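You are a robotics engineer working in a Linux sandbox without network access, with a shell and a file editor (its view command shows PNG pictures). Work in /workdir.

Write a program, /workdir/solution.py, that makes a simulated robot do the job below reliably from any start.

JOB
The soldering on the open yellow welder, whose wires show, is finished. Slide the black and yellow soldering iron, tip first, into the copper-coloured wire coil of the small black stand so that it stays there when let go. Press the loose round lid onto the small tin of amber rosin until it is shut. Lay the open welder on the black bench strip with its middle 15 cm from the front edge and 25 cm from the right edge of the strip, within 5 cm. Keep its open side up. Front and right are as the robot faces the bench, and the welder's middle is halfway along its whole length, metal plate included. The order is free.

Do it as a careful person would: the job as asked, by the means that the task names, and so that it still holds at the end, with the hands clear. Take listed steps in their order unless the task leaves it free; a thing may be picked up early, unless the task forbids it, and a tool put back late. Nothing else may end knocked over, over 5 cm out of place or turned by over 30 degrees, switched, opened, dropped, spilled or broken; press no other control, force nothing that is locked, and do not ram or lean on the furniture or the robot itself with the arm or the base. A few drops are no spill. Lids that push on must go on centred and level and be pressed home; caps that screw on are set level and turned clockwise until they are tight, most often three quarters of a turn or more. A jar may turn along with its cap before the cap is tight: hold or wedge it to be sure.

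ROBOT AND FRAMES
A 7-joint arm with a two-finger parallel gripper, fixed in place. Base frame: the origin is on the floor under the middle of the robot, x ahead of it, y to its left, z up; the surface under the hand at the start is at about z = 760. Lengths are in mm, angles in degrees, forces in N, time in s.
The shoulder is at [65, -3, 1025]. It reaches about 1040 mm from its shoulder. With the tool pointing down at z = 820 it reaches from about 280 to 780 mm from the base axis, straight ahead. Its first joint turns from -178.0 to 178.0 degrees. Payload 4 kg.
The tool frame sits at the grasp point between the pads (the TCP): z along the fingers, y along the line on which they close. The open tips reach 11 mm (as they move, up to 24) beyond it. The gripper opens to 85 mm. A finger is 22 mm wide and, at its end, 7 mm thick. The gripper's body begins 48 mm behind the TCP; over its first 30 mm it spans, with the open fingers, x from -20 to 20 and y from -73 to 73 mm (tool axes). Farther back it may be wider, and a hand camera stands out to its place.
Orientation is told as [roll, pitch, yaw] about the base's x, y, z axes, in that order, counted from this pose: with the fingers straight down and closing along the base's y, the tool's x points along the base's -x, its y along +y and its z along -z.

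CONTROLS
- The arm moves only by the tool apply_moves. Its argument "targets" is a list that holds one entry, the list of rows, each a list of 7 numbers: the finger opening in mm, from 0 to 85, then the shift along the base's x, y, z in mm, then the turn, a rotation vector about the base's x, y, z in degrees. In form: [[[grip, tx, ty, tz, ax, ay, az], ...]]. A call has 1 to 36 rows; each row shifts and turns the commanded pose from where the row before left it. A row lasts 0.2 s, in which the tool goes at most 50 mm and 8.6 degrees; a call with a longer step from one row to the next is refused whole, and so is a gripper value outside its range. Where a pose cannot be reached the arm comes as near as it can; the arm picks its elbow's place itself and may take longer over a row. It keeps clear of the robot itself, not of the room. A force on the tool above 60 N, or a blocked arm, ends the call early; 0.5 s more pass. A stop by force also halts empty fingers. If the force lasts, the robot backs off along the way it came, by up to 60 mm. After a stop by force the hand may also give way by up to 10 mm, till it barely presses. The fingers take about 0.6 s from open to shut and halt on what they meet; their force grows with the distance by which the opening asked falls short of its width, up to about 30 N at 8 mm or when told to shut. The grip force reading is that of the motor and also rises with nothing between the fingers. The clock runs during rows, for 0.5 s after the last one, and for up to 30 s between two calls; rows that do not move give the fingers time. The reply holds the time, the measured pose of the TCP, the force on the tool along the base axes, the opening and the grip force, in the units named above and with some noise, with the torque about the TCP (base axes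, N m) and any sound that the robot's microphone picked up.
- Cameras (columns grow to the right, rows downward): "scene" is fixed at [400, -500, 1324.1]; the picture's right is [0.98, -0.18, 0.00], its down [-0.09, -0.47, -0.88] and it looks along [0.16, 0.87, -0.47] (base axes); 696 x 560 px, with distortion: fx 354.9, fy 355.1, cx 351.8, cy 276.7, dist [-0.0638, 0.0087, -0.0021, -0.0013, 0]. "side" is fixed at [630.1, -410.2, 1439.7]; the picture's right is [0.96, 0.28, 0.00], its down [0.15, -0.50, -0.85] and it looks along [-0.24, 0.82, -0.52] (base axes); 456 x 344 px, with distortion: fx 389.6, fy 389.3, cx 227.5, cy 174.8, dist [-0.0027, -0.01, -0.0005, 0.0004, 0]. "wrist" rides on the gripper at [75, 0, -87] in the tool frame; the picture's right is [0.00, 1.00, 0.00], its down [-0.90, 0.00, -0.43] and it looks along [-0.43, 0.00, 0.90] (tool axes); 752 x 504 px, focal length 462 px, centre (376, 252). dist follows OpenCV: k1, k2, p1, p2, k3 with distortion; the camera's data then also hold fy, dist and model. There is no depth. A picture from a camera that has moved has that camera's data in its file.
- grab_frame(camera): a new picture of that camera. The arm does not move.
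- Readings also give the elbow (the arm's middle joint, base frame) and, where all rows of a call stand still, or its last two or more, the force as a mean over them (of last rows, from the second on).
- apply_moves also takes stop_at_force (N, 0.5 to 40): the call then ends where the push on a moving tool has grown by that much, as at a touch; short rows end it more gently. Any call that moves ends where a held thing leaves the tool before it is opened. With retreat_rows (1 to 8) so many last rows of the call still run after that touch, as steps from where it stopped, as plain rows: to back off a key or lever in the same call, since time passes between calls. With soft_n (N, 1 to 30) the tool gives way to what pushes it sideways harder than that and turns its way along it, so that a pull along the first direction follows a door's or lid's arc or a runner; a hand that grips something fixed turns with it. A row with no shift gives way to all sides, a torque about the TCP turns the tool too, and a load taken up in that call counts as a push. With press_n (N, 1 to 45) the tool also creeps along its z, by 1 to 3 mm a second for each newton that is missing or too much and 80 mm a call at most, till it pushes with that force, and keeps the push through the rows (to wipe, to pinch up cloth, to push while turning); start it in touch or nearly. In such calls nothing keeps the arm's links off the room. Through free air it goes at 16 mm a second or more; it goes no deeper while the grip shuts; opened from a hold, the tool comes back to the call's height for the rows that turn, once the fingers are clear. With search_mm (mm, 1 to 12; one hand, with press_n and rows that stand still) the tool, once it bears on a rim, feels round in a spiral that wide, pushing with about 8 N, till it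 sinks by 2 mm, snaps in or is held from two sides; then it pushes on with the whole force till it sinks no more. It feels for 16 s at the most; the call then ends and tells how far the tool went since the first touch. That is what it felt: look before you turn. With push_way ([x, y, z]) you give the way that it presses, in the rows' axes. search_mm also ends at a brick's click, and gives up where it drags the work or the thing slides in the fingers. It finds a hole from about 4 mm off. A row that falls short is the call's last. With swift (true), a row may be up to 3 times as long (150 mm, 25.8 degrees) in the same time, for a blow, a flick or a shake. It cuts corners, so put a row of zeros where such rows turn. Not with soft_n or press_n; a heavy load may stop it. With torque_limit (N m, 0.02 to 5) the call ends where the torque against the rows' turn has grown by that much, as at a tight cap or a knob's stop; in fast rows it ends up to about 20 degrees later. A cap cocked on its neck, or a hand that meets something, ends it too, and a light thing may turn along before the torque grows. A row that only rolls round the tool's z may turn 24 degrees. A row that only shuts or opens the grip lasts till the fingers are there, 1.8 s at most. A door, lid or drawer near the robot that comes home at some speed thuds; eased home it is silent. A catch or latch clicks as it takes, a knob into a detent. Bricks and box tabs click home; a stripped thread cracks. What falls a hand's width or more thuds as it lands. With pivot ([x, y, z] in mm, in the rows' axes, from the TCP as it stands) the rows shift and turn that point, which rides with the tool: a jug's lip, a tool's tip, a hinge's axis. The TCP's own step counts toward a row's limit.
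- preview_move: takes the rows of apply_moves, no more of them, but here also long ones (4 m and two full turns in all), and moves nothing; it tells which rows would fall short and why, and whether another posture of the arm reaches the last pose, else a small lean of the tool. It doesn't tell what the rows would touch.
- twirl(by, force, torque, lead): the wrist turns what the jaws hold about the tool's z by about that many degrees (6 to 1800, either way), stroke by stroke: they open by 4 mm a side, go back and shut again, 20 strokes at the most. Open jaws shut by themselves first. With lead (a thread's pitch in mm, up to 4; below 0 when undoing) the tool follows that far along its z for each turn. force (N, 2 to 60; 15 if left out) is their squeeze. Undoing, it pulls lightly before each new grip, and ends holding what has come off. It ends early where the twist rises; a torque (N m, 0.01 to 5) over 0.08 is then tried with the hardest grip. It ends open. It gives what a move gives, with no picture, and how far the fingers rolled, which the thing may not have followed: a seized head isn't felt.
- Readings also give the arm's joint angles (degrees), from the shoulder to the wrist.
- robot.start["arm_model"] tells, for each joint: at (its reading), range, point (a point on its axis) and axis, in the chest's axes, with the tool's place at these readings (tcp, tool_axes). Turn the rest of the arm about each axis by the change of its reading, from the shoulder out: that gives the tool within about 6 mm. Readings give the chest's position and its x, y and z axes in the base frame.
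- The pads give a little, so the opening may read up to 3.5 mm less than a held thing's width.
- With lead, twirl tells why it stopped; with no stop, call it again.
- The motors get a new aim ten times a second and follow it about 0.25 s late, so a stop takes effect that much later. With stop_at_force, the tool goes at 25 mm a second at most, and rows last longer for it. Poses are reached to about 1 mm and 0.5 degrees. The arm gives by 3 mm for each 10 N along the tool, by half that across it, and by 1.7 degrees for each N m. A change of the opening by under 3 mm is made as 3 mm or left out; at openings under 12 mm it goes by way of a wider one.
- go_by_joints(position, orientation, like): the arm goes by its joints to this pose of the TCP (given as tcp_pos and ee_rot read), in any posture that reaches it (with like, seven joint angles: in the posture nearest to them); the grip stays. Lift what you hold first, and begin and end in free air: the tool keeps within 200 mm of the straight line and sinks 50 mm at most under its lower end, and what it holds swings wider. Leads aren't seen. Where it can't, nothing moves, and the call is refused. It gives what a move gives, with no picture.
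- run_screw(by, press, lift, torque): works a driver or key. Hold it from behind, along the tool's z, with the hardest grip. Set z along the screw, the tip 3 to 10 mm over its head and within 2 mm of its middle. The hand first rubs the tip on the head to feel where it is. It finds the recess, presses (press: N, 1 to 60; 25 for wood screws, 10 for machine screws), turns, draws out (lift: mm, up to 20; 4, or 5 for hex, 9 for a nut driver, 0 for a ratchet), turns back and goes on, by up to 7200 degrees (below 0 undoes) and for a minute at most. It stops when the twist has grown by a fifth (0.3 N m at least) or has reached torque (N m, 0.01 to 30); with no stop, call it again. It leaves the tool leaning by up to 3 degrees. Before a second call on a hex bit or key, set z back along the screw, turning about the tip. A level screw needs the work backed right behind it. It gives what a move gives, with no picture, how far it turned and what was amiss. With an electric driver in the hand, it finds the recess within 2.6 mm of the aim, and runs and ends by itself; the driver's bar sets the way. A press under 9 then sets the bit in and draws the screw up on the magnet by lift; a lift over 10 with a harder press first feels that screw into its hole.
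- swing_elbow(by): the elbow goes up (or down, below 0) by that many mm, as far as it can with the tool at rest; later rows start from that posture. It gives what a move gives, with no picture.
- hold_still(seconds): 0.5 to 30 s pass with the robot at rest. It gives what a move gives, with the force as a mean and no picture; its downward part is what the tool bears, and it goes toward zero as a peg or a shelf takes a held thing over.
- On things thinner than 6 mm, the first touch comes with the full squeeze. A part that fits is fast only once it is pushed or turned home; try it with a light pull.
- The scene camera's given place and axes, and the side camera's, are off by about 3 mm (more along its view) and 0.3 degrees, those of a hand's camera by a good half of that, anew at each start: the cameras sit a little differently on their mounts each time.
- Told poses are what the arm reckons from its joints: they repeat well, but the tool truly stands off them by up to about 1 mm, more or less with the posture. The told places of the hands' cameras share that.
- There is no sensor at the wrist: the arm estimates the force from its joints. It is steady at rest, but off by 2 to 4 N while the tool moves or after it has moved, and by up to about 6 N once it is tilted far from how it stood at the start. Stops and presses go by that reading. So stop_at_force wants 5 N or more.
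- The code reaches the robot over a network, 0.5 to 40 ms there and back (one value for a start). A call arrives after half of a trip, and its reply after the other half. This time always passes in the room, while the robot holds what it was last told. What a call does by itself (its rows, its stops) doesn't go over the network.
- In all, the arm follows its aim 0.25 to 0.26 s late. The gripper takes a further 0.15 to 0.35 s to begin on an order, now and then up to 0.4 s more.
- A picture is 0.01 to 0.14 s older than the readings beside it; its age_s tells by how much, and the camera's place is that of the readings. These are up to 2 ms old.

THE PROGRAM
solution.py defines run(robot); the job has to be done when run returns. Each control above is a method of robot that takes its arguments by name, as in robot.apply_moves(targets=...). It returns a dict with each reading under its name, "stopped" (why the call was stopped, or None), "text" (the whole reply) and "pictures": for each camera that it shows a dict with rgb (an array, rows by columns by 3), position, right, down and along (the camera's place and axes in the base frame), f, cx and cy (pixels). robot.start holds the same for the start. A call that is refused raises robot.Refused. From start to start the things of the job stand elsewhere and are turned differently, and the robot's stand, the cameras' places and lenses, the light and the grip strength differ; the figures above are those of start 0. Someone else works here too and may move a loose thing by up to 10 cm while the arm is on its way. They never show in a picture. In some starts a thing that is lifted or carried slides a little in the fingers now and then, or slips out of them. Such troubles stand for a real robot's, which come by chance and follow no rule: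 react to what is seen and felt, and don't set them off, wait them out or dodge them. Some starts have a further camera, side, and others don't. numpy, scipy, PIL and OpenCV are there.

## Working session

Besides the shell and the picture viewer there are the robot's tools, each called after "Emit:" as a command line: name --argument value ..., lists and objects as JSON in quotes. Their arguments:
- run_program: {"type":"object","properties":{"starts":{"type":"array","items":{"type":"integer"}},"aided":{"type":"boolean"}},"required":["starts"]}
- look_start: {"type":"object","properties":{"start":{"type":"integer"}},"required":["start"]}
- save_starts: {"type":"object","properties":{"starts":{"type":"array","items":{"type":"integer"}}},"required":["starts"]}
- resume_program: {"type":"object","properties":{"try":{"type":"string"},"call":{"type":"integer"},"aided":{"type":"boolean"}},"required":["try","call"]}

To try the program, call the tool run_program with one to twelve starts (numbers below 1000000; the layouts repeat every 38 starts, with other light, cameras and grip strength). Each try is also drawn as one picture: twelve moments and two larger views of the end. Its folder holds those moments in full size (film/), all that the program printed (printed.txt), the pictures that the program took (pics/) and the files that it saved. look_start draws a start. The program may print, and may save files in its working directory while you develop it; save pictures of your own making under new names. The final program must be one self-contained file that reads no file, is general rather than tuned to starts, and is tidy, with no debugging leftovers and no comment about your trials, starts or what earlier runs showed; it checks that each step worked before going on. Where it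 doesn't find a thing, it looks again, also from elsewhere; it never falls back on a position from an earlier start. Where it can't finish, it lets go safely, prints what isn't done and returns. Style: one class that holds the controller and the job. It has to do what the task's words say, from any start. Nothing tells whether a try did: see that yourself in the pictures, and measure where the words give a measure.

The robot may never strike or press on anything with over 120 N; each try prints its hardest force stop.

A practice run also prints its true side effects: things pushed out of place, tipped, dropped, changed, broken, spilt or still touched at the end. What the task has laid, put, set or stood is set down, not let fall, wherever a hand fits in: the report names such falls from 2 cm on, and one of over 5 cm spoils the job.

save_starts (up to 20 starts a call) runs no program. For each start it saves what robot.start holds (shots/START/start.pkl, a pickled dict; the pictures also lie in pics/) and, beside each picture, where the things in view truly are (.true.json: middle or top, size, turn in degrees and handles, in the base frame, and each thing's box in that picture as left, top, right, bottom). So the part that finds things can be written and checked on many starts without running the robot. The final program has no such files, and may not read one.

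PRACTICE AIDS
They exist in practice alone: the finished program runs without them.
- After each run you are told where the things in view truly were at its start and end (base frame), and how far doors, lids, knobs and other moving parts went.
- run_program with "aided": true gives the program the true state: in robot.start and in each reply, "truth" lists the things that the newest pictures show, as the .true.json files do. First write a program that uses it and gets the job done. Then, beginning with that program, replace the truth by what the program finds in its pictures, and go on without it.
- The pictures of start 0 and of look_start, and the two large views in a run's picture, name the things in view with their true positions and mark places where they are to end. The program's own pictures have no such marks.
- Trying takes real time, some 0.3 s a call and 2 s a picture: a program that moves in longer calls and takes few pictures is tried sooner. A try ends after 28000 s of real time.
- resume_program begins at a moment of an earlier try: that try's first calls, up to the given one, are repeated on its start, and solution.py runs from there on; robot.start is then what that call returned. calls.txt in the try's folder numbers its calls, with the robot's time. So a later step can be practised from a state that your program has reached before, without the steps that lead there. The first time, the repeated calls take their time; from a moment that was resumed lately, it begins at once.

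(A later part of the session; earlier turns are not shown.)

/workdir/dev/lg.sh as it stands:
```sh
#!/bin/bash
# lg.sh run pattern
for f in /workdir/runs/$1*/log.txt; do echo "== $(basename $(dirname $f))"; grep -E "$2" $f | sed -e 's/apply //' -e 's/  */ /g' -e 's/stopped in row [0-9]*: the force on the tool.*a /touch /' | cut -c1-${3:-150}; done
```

Emit:
run_program --starts '[70,71,72,73,74,75,76,77,78,79]' --aided true

```text
start 70: the program ran to its end; ended at 283 s after 198 calls; force stops 0; side effects: none; picture: runs/029_start70/film.png
truly, at the start (base frame, mm): soldering iron middle [497.0, 255.0, 773.0], turned 54.0 degrees; iron stand coil top [354.0, 495.0, 795.0], turned -136.0 degrees; rosin tin middle [61.0, 692.0, 770.0], turned 59.0 degrees; open welder middle [681.0, 294.0, 786.0], turned -34.0 degrees; black bench strip top [223.0, 492.0, 760.0], turned -45.0 degrees; rosin tin lid middle [92.0, 545.0, 764.0], turned -45.0 degrees
truly, at the end (base frame, mm): soldering iron middle [302.0, 443.0, 840.0], turned -55.0 degrees; iron stand coil top [349.0, 500.0, 795.0], turned -130.0 degrees; rosin tin middle [61.0, 697.0, 770.0], turned 60.0 degrees; open welder middle [545.0, 186.0, 786.0], turned -34.0 degrees; black bench strip top [223.0, 492.0, 760.0], turned -45.0 degrees; stripped cord end middle [726.0, 206.0, 763.0], turned 162.0 degrees; cord tail middle [781.0, 197.0, 766.0]; solder wire middle [696.0, 396.0, 761.0], turned -45.0 degrees; strain relief middle [835.0, 192.0, 768.0], turned -6.0 degrees; iron stand middle [330.0, 477.0, 804.0], turned -39.0 degrees; long-nose pliers middle [552.0, 529.0, 766.0], turned 10.0 degrees; iron cord middle [590.0, 563.0, 1020.0]; long bolt middle [869.0, 223.0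, 763.0], turned 64.0 degrees; long bolt middle [821.0, 368.0, 763.0], turned -154.0 degrees; long bolt middle [837.0, 349.0, 763.0], turned -104.0 degrees; long bolt middle [877.0, 256.0, 763.0], turned -122.0 degrees
truly, parts that move: pliers handle turns from 0 (shut) to 28 (open) degrees: 0 at the start, 0 to 0 on the way, 0 at the end
plan {'lid': 2, 'iron': 8, 'welder': 1} ['none']
Setback: the lid slipped out of the fingers.
Setback: the iron slipped out of the fingers.
Done: the tin is shut, the iron is in its stand and the welder is in its place.
t 283.5 calls 198 pics 47 cpu 25

start 71: the program ran to its end; ended at 369 s after 246 calls; force stops 0; side effects: none; picture: runs/029_start71/film.png
truly, at the start (base frame, mm): soldering iron middle [462.0, 290.0, 773.0], turned 54.0 degrees; iron stand coil top [318.0, 530.0, 795.0], turned -136.0 degrees; rosin tin middle [-10.0, 631.0, 770.0], turned -129.0 degrees; open welder middle [646.0, 330.0, 786.0], turned -34.0 degrees; black bench strip top [187.0, 527.0, 760.0], turned -45.0 degrees; rosin tin lid middle [56.0, 580.0, 764.0], turned -45.0 degrees; iron stand middle [297.0, 509.0, 804.0], turned -45.0 degrees
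truly, at the end (base frame, mm): soldering iron middle [266.0, 479.0, 840.0], turned -50.0 degrees; iron stand coil top [319.0, 531.0, 795.0], turned -136.0 degrees; rosin tin middle [-11.0, 637.0, 770.0], turned -129.0 degrees; open welder middle [506.0, 217.0, 786.0], turned -34.0 degrees; black bench strip top [187.0, 527.0, 760.0], turned -45.0 degrees; stripped cord end middle [690.0, 242.0, 763.0], turned 162.0 degrees; cord tail middle [745.0, 233.0, 766.0]; solder wire middle [660.0, 431.0, 761.0], turned -45.0 degrees; strain relief middle [800.0, 227.0, 768.0], turned -6.0 degrees; iron stand middle [298.0, 510.0, 804.0], turned -45.0 degrees; long-nose pliers middle [516.0, 564.0, 766.0], turned 10.0 degrees; long bolt middle [834.0, 259.0, 763.0], turned 64.0 degrees; iron cord middle [573.0, 595.0, 1053.0]; long bolt middle [786.0, 404.0, 763.0], turned -154.0 degrees
truly, parts that move: pliers handle turns from 0 (shut) to 28 (open) degrees: 0 at the start, 0 to 0 on the way, -0 at the end
plan {'lid': 3, 'iron': 6, 'welder': 1} ['iron']
Setback: the lid slipped out of the fingers.
Setback: the iron has been moved.
Setback: the iron slipped out of the fingers.
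Setback: the iron slipped out of the fingers.
Setback: the iron had to be laid down for a better grip.
Done: the tin is shut, the iron is in its stand and the welder is in its place.
t 368.5 calls 246 pics 56 cpu 28

start 72: the program ran to its end; ended at 349 s after 242 calls; force stops 0; side effects: none; picture: runs/029_start72/film.png
truly, at the start (base frame, mm): soldering iron middle [426.0, 254.0, 773.0], turned 54.0 degrees; iron stand coil top [283.0, 495.0, 795.0], turned -136.0 degrees; rosin tin middle [186.0, 564.0, 770.0], turned -166.0 degrees; open welder middle [611.0, 294.0, 786.0], turned -34.0 degrees; black bench strip top [152.0, 491.0, 760.0], turned -45.0 degrees; stripped cord end middle [655.0, 206.0, 763.0], turned 162.0 degrees; insulation offcut middle [667.0, 243.0, 761.0], turned -33.0 degrees; cord tail middle [710.0, 197.0, 766.0]; strain relief middle [765.0, 192.0, 768.0], turned -6.0 degrees; solder wire middle [625.0, 396.0, 761.0], turned -45.0 degrees; long bolt middle [799.0, 223.0, 763.0], turned 64.0 degrees; long bolt middle [819.0, 184.0, 763.0], turned -85.0 degrees
truly, at the end (base frame, mm): soldering iron middle [230.0, 443.0, 840.0], turned -51.0 degrees; iron stand coil top [283.0, 495.0, 795.0], turned -136.0 degrees; rosin tin middle [188.0, 568.0, 770.0], turned -167.0 degrees; open welder middle [473.0, 185.0, 786.0], turned -34.0 degrees; black bench strip top [152.0, 491.0, 760.0], turned -45.0 degrees; stripped cord end middle [655.0, 206.0, 763.0], turned 162.0 degrees; cord tail middle [710.0, 197.0, 766.0]; solder wire middle [625.0, 396.0, 761.0], turned -45.0 degrees; strain relief middle [765.0, 192.0, 768.0], turned -6.0 degrees; iron stand middle [262.0, 474.0, 804.0], turned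 -45.0 degrees; long-nose pliers middle [481.0, 529.0, 766.0], turned 10.0 degrees; long bolt middle [799.0, 223.0, 763.0], turned 64.0 degrees; long bolt middle [751.0, 368.0, 763.0], turned -154.0 degrees; iron cord middle [532.0, 565.0, 1046.0]; long bolt middle [807.0, 256.0, 763.0], turned -122.0 degrees; long bolt middle [767.0, 349.0, 763.0], turned -104.0 degrees
truly, parts that move: pliers handle turns from 0 (shut) to 28 (open) degrees: 0 at the start, 0 to 0 on the way, 0 at the end
plan {'lid': 3, 'iron': 6, 'welder': 1} ['lid']
Setback: the lid has been moved.
Setback: the lid slipped out of the fingers.
Setback: the iron slipped out of the fingers.
Setback: a pose was out of reach.
Done: the tin is shut, the iron is in its stand and the welder is in its place.
t 348.6 calls 242 pics 57 cpu 28

start 73: the program ran to its end; ended at 381 s after 233 calls; force stops 0; side effects: none; picture: runs/029_start73/film.png
truly, at the start (base frame, mm): soldering iron middle [462.0, 290.0, 773.0], turned 54.0 degrees; iron stand coil top [318.0, 530.0, 795.0], turned -136.0 degrees; rosin tin middle [71.0, 704.0, 770.0], turned 89.0 degrees; open welder middle [646.0, 330.0, 786.0], turned -34.0 degrees; black bench strip top [187.0, 527.0, 760.0], turned -45.0 degrees; stripped cord end middle [690.0, 242.0, 763.0], turned 162.0 degrees; short screw middle [484.0, 478.0, 762.0], turned -25.0 degrees; iron cord middle [714.0, 538.0, 1037.0]; solder wire middle [660.0, 431.0, 761.0], turned -45.0 degrees; housing screw middle [613.0, 476.0, 762.0], turned 85.0 degrees; cord tail middle [745.0, 233.0, 766.0]; housing screw middle [602.0, 492.0, 762.0], turned 42.0 degrees; short screw middle [585.0, 503.0, 762.0], turned -49.0 degrees; short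 screw middle [650.0, 482.0, 762.0], turned -28.0 degrees; long-nose pliers middle [516.0, 564.0, 766.0], turned 10.0 degrees; iron stand middle [297.0, 509.0, 804.0], turned -45.0 degrees
truly, at the end (base frame, mm): soldering iron middle [265.0, 479.0, 840.0], turned -51.0 degrees; iron stand coil top [318.0, 530.0, 795.0], turned -136.0 degrees; rosin tin middle [72.0, 710.0, 770.0], turned 88.0 degrees; open welder middle [507.0, 222.0, 786.0], turned -33.0 degrees; black bench strip top [187.0, 527.0, 760.0], turned -45.0 degrees; stripped cord end middle [690.0, 242.0, 763.0], turned 162.0 degrees; cord tail middle [745.0, 233.0, 766.0]; solder wire middle [660.0, 431.0, 761.0], turned -45.0 degrees; strain relief middle [800.0, 227.0, 768.0], turned -6.0 degrees; iron stand middle [297.0, 509.0, 804.0], turned -45.0 degrees; long-nose pliers middle [516.0, 564.0, 766.0], turned 10.0 degrees; long bolt middle [834.0, 259.0, 763.0], turned 64.0 degrees; iron cord middle [575.0, 596.0, 1056.0]; long bolt middle [786.0, 404.0, 763.0], turned -154.0 degrees; long bolt middle [802.0, 385.0, 763.0], turned -104.0 degrees; long bolt middle [842.0, 291.0, 763.0], turned -122.0 degrees
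truly, parts that move: pliers handle turns from 0 (shut) to 28 (open) degrees: 0 at the start, 0 to 0 on the way, -0 at the end
plan {'iron': 5, 'welder': 2} ['tin']
Setback: the iron slipped out of the fingers.
Setback: the iron slipped out of the fingers.
Setback: the iron slipped out of the fingers.
Setback: a pose was out of reach.
Setback: the iron had to be laid down for a better grip.
Setback: the welder is off its place.
Done: the tin is shut, the iron is in its stand and the welder is in its place.
t 380.5 calls 233 pics 53 cpu 27

start 74: the program ran to its end; ended at 424 s after 281 calls; force stops 0; side effects: iron was dropped, not set down; picture: runs/029_start74/film.png
truly, at the start (base frame, mm): soldering iron middle [426.0, 254.0, 773.0], turned 54.0 degrees; iron stand coil top [283.0, 495.0, 795.0], turned -136.0 degrees; rosin tin middle [122.0, 432.0, 770.0], turned 85.0 degrees; open welder middle [611.0, 294.0, 786.0], turned -34.0 degrees; black bench strip top [152.0, 491.0, 760.0], turned -45.0 degrees; iron cord middle [678.0, 502.0, 1037.0]; short screw middle [449.0, 442.0, 762.0], turned -25.0 degrees; housing screw middle [578.0, 441.0, 762.0], turned 85.0 degrees; short screw middle [550.0, 467.0, 762.0], turned -49.0 degrees; housing screw middle [567.0, 457.0, 762.0], turned 42.0 degrees; solder wire middle [625.0, 396.0, 761.0], turned -45.0 degrees; long-nose pliers middle [481.0, 529.0, 766.0], turned 10.0 degrees; short screw middle [614.0, 447.0, 762.0], turned -28.0 degrees; iron stand middle [261.0, 474.0, 804.0], turned -45.0 degrees; pliers handle middle [452.0, 551.0, 766.0], turned to 0.0 degrees (shut 0.0, open 28.0); stripped cord end middle [655.0, 206.0, 763.0], turned 162.0 degrees
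truly, at the end (base frame, mm): soldering iron middle [230.0, 445.0, 840.0], turned -48.0 degrees; iron stand coil top [283.0, 497.0, 795.0], turned -135.0 degrees; rosin tin middle [110.0, 410.0, 770.0], turned 79.0 degrees; open welder middle [471.0, 186.0, 786.0], turned -35.0 degrees; black bench strip top [152.0, 491.0, 760.0], turned -45.0 degrees; cord tail middle [710.0, 197.0, 766.0]; strain relief middle [765.0, 192.0, 768.0], turned -6.0 degrees; iron stand middle [261.0, 476.0, 804.0], turned -44.0 degrees; long-nose pliers middle [481.0, 529.0, 766.0], turned 10.0 degrees; iron cord middle [546.0, 550.0, 1057.0]; long bolt middle [799.0, 223.0, 763.0], turned 64.0 degrees; rosin tin lid middle [110.0, 410.0, 779.0], turned -57.0 degrees; long bolt middle [767.0, 349.0, 763.0], turned -104.0 degrees; long bolt middle [771.0, 336.0, 763.0], turned 74.0 degrees
truly, parts that move: pliers handle turns from 0 (shut) to 28 (open) degrees: 0 at the start, 0 to 0 on the way, -0 at the end
plan {'lid': 3, 'iron': 9, 'welder': 2} ['stand']
Setback: the lid slipped out of the fingers.
Setback: the lid slipped out of the fingers.
Setback: the stand is no longer where it was.
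Setback: the iron slipped out of the fingers.
Setback: the iron had to be laid down for a better grip.
Setback: the iron slipped out of the fingers.
Setback: the welder is off its place.
Done: the tin is shut, the iron is in its stand and the welder is in its place.
t 424.3 calls 281 pics 62 cpu 30

start 75: the program ran to its end; ended at 312 s after 209 calls; force stops 0; side effects: none; picture: runs/029_start75/film.png
truly, at the start (base frame, mm): soldering iron middle [461.0, 361.0, 773.0], turned 54.0 degrees; iron stand coil top [318.0, 601.0, 795.0], turned -136.0 degrees; rosin tin middle [211.0, 465.0, 770.0], turned 32.0 degrees; open welder middle [646.0, 401.0, 786.0], turned -34.0 degrees; black bench strip top [187.0, 598.0, 760.0], turned -45.0 degrees; stripped cord end middle [690.0, 312.0, 763.0], turned 162.0 degrees; cord tail middle [745.0, 303.0, 766.0]; iron cord middle [714.0, 609.0, 1037.0]; short screw middle [484.0, 548.0, 762.0], turned -25.0 degrees; solder wire middle [660.0, 502.0, 761.0], turned -45.0 degrees; strain relief middle [800.0, 298.0, 768.0], turned -6.0 degrees
truly, at the end (base frame, mm): soldering iron middle [265.0, 549.0, 840.0], turned -51.0 degrees; iron stand coil top [318.0, 601.0, 795.0], turned -136.0 degrees; rosin tin middle [211.0, 453.0, 770.0], turned 37.0 degrees; open welder middle [502.0, 295.0, 786.0], turned -34.0 degrees; black bench strip top [187.0, 598.0, 760.0], turned -45.0 degrees; cord tail middle [745.0, 303.0, 766.0]; rosin tin lid middle [211.0, 453.0, 779.0], turned -57.0 degrees; strain relief middle [800.0, 298.0, 768.0], turned -6.0 degrees; iron stand middle [297.0, 580.0, 804.0], turned -45.0 degrees; long-nose pliers middle [516.0, 635.0, 766.0], turned 10.0 degrees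; iron cord middle [572.0, 664.0, 1047.0]; long bolt middle [834.0, 330.0, 763.0], turned 64.0 degrees; long bolt middle [802.0, 456.0, 763.0], turned -105.0 degrees; long bolt middle [842.0, 362.0, 763.0], turned -122.0 degrees; long bolt middle [807.0, 440.0, 763.0], turned 73.0 degrees
truly, parts that move: pliers handle turns from 0 (shut) to 28 (open) degrees: 0 at the start, 0 to 0 on the way, 0 at the end; driver bit turns from 0 (shut) to 360 (open) degrees: -0 at the start, -0 to -0 on the way, -0 at the end; driver socket switch turns from -12 (shut) to 12 (open) degrees: 12 at the start, 12 to 12 on the way, 12 at the end; iron socket switch turns from -12 (shut) to 12 (open) degrees: -12 at the start, -12 to -12 on the way, -12 at the end
plan {'lid': 1, 'iron': 6, 'welder': 3} ['none']
Setback: the lid slipped out of the fingers.
Setback: the iron slipped out of the fingers.
Setback: the iron had to be laid down for a better grip.
Done: the tin is shut, the iron is in its stand and the welder is in its place.
t 311.6 calls 209 pics 52 cpu 34

start 76: the program ran to its end; ended at 244 s after 176 calls; force stops 0; side effects: none; picture: runs/029_start76/film.png
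truly, at the start (base frame, mm): soldering iron middle [462.0, 290.0, 773.0], turned 54.0 degrees; iron stand coil top [318.0, 530.0, 795.0], turned -136.0 degrees; rosin tin middle [125.0, 513.0, 770.0], turned -166.0 degrees; open welder middle [646.0, 330.0, 786.0], turned -34.0 degrees; black bench strip top [187.0, 527.0, 760.0], turned -45.0 degrees; rosin tin lid middle [56.0, 580.0, 764.0], turned -45.0 degrees; iron stand middle [297.0, 509.0, 804.0], turned -45.0 degrees; heater plate middle [322.0, 664.0, 771.0], turned -47.0 degrees
truly, at the end (base frame, mm): soldering iron middle [265.0, 478.0, 840.0], turned -49.0 degrees; iron stand coil top [318.0, 530.0, 795.0], turned -135.0 degrees; rosin tin middle [126.0, 518.0, 770.0], turned -167.0 degrees; open welder middle [508.0, 218.0, 786.0], turned -34.0 degrees; black bench strip top [187.0, 527.0, 760.0], turned -45.0 degrees; stripped cord end middle [690.0, 242.0, 763.0], turned 162.0 degrees; cord tail middle [745.0, 233.0, 766.0]; solder wire middle [660.0, 431.0, 761.0], turned -45.0 degrees; strain relief middle [800.0, 227.0, 768.0], turned -6.0 degrees; iron stand middle [297.0, 509.0, 804.0], turned -44.0 degrees; long-nose pliers middle [516.0, 564.0, 766.0], turned 10.0 degrees; long bolt middle [834.0, 259.0, 763.0], turned 64.0 degrees; iron cord middle [576.0, 594.0, 1054.0]; long bolt middle [786.0, 404.0, 763.0], turned -154.0 degrees; long bolt middle [842.0, 291.0, 763.0], turned -122.0 degrees; long bolt middle [854.0, 220.0, 763.0], turned -85.0 degrees
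truly, parts that move: pliers handle turns from 0 (shut) to 28 (open) degrees: 0 at the start, 0 to 0 on the way, 0 at the end
plan {'iron': 10, 'welder': 1} ['tin']
Setback: the lid has slid in the fingers.
Done: the tin is shut, the iron is in its stand and the welder is in its place.
t 244.3 calls 176 pics 44 cpu 23

start 77: the program ran to its end; ended at 369 s after 253 calls; force stops 0; side effects: none; picture: runs/029_start77/film.png
truly, at the start (base frame, mm): soldering iron middle [497.0, 325.0, 773.0], turned 54.0 degrees; iron stand coil top [354.0, 565.0, 795.0], turned -136.0 degrees; rosin tin middle [235.0, 470.0, 770.0], turned 150.0 degrees; open welder middle [681.0, 365.0, 786.0], turned -34.0 degrees; black bench strip top [223.0, 562.0, 760.0], turned -45.0 degrees; iron stand middle [332.0, 544.0, 804.0], turned -45.0 degrees; rosin tin lid middle [92.0, 615.0, 764.0], turned -45.0 degrees
truly, at the end (base frame, mm): soldering iron middle [300.0, 514.0, 840.0], turned -52.0 degrees; iron stand coil top [354.0, 565.0, 795.0], turned -136.0 degrees; rosin tin middle [236.0, 472.0, 770.0], turned 149.0 degrees; open welder middle [539.0, 253.0, 786.0], turned -35.0 degrees; black bench strip top [223.0, 562.0, 760.0], turned -45.0 degrees; stripped cord end middle [726.0, 277.0, 763.0], turned 162.0 degrees; cord tail middle [781.0, 268.0, 766.0]; rosin tin lid middle [236.0, 472.0, 779.0], turned -60.0 degrees; strain relief middle [836.0, 262.0, 768.0], turned -6.0 degrees; iron stand middle [332.0, 545.0, 804.0], turned -45.0 degrees; long-nose pliers middle [552.0, 599.0, 766.0], turned 10.0 degrees; long bolt middle [869.0, 294.0, 763.0], turned 64.0 degrees; iron cord middle [605.0, 630.0, 1046.0]; long bolt middle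 [822.0, 439.0, 763.0], turned -154.0 degrees
truly, parts that move: pliers handle turns from 0 (shut) to 28 (open) degrees: 0 at the start, 0 to 0 on the way, 0 at the end
plan {'lid': 3, 'iron': 8, 'welder': 3} ['welder']
Setback: the lid slipped out of the fingers.
Setback: the lid slipped out of the fingers.
Setback: the iron slipped out of the fingers.
Setback: the iron slipped out of the fingers.
Setback: the iron slipped out of the fingers.
Setback: the iron has been moved.
Setback: the welder has been moved.
Done: the tin is shut, the iron is in its stand and the welder is in its place.
t 368.7 calls 253 pics 62 cpu 32

start 78: the program crashed; ended at 166 s after 121 calls; force stops 0; side effects: none; picture: runs/029_start78/film.png
truly, at the start (base frame, mm): soldering iron middle [462.0, 290.0, 773.0], turned 54.0 degrees; iron stand coil top [318.0, 530.0, 795.0], turned -136.0 degrees; rosin tin middle [270.0, 341.0, 770.0], turned 117.0 degrees; open welder middle [646.0, 330.0, 786.0], turned -34.0 degrees; black bench strip top [187.0, 527.0, 760.0], turned -45.0 degrees; iron stand middle [297.0, 509.0, 804.0], turned -45.0 degrees; short screw middle [484.0, 478.0, 762.0], turned -25.0 degrees; long-nose pliers middle [516.0, 564.0, 766.0], turned 10.0 degrees; heater plate middle [322.0, 664.0, 771.0], turned -47.0 degrees; pliers handle middle [488.0, 587.0, 766.0], turned to 0.0 degrees (shut 0.0, open 28.0); rosin tin lid middle [56.0, 580.0, 764.0], turned -45.0 degrees
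truly, at the end (base frame, mm): soldering iron middle [240.0, 451.0, 854.0], turned -43.0 degrees; iron stand coil top [317.0, 531.0, 795.0], turned -134.0 degrees; rosin tin middle [272.0, 346.0, 770.0], turned 116.0 degrees; open welder middle [646.0, 330.0, 786.0], turned -34.0 degrees; black bench strip top [187.0, 527.0, 760.0], turned -45.0 degrees; rosin tin lid middle [272.0, 346.0, 779.0], turned -74.0 degrees; iron stand middle [296.0, 510.0, 804.0], turned -43.0 degrees; heater plate middle [322.0, 664.0, 771.0], turned -47.0 degrees; long-nose pliers middle [516.0, 564.0, 766.0], turned 10.0 degrees; pliers handle middle [488.0, 587.0, 766.0], turned to 0.0 degrees (shut 0.0, open 28.0); heater plate middle [384.0, 700.0, 771.0], turned -45.0 degrees; iron cord middle [564.0, 582.0, 1066.0]; heater plate middle [403.0, 777.0, 771.0], turned -43.0 degrees
truly, parts that move: pliers handle turns from 0 (shut) to 28 (open) degrees: 0 at the start, 0 to 0 on the way, 0 at the end
plan {'lid': 1, 'iron': 9, 'welder': 2} ['stand']
Setback: the lid slipped out of the fingers.
Setback: the iron slipped out of the fingers.
t 166.2 calls 121 pics 31 cpu 19
Traceback (most recent call last):
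  File "solution.py", line 1140, in run
    try: job.run()
         ~~~~~~~^^
  File "solution.py", line 1047, in run
    undone = [lack for lack, step in steps.items() if not self.attempt(step, tries)]
                                                          ~~~~~~~~~~~~^^^^^^^^^^^^^
  File "solution.py", line 1031, in attempt
    step()
    ~~~~^^
  File "solution.py", line 987, in stow_iron
    self.take_iron(iron, least_share=0.35)
    ~~~~~~~~~~~~~~^^^^^^^^^^^^^^^^^^^^^^^^
TypeError: _tweak.<locals>.wrapa.<locals>.w() got an unexpected keyword argument 'least_share'

start 79: the program ran to its end; ended at 394 s after 242 calls; force stops 0; side effects: none; picture: runs/029_start79/film.png
truly, at the start (base frame, mm): soldering iron middle [481.0, -122.0, 773.0], turned 9.0 degrees; iron stand coil top [550.0, 149.0, 795.0], turned 179.0 degrees; rosin tin middle [451.0, 484.0, 770.0], turned 32.0 degrees; open welder middle [640.0, -224.0, 786.0], turned -79.0 degrees; black bench strip top [455.0, 240.0, 760.0], turned -90.0 degrees; iron stand middle [520.0, 150.0, 804.0], turned -90.0 degrees; heater plate middle [648.0, 241.0, 771.0], turned -92.0 degrees; heater plate middle [716.0, 223.0, 771.0], turned -91.0 degrees; short screw middle [630.0, -5.0, 762.0], turned -70.0 degrees; long-nose pliers middle [714.0, 33.0, 766.0], turned -35.0 degrees; pliers handle middle [710.0, 70.0, 766.0], turned to 0.0 degrees (shut 0.0, open 28.0); rosin tin lid middle [400.0, 370.0, 764.0], turned -90.0 degrees; heater plate middle [784.0, 264.0, 771.0], turned -88.0 degrees; short screw middle [815.0, 105.0, 762.0], turned 50.0 degrees; housing screw middle [724.0, -78.0, 762.0], turned -3.0 degrees; housing screw middle [721.0, -97.0, 762.0], turned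 40.0 degrees
truly, at the end (base frame, mm): soldering iron middle [476.0, 151.0, 840.0], turned -97.0 degrees; iron stand coil top [550.0, 149.0, 795.0], turned 179.0 degrees; rosin tin middle [454.0, 488.0, 770.0], turned 32.0 degrees; open welder middle [462.0, -205.0, 786.0], turned -80.0 degrees; black bench strip top [455.0, 240.0, 760.0], turned -90.0 degrees; stripped cord end middle [609.0, -318.0, 763.0], turned 117.0 degrees; cord tail middle [641.0, -363.0, 766.0]; strain relief middle [676.0, -405.0, 768.0], turned -51.0 degrees; iron stand middle [520.0, 150.0, 804.0], turned -90.0 degrees; long-nose pliers middle [714.0, 33.0, 766.0], turned -35.0 degrees; long bolt middle [722.0, -407.0, 763.0], turned 19.0 degrees; iron cord middle [777.0, 11.0, 1054.0]; long bolt middle [791.0, -271.0, 763.0], turned 161.0 degrees
truly, parts that move: pliers handle turns from 0 (shut) to 28 (open) degrees: 0 at the start, 0 to 0 on the way, 0 at the end; iron socket switch turns from -12 (shut) to 12 (open) degrees: -12 at the start, -12 to -12 on the way, -12 at the end; driver socket switch turns from -12 (shut) to 12 (open) degrees: 12 at the start, 12 to 12 on the way, 12 at the end
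plan {'lid': 1, 'iron': 4, 'welder': 3} ['welder']
Setback: the lid slipped out of the fingers.
Setback: the iron slipped out of the fingers.
Setback: the iron slipped out of the fingers.
Setback: the iron slipped out of the fingers.
Setback: the iron slipped out of the fingers.
Setback: the iron slipped out of the fingers.
Setback: the welder has been moved.
Done: the tin is shut, the iron is in its stand and the welder is in its place.
t 394.1 calls 242 pics 59 cpu 29
```

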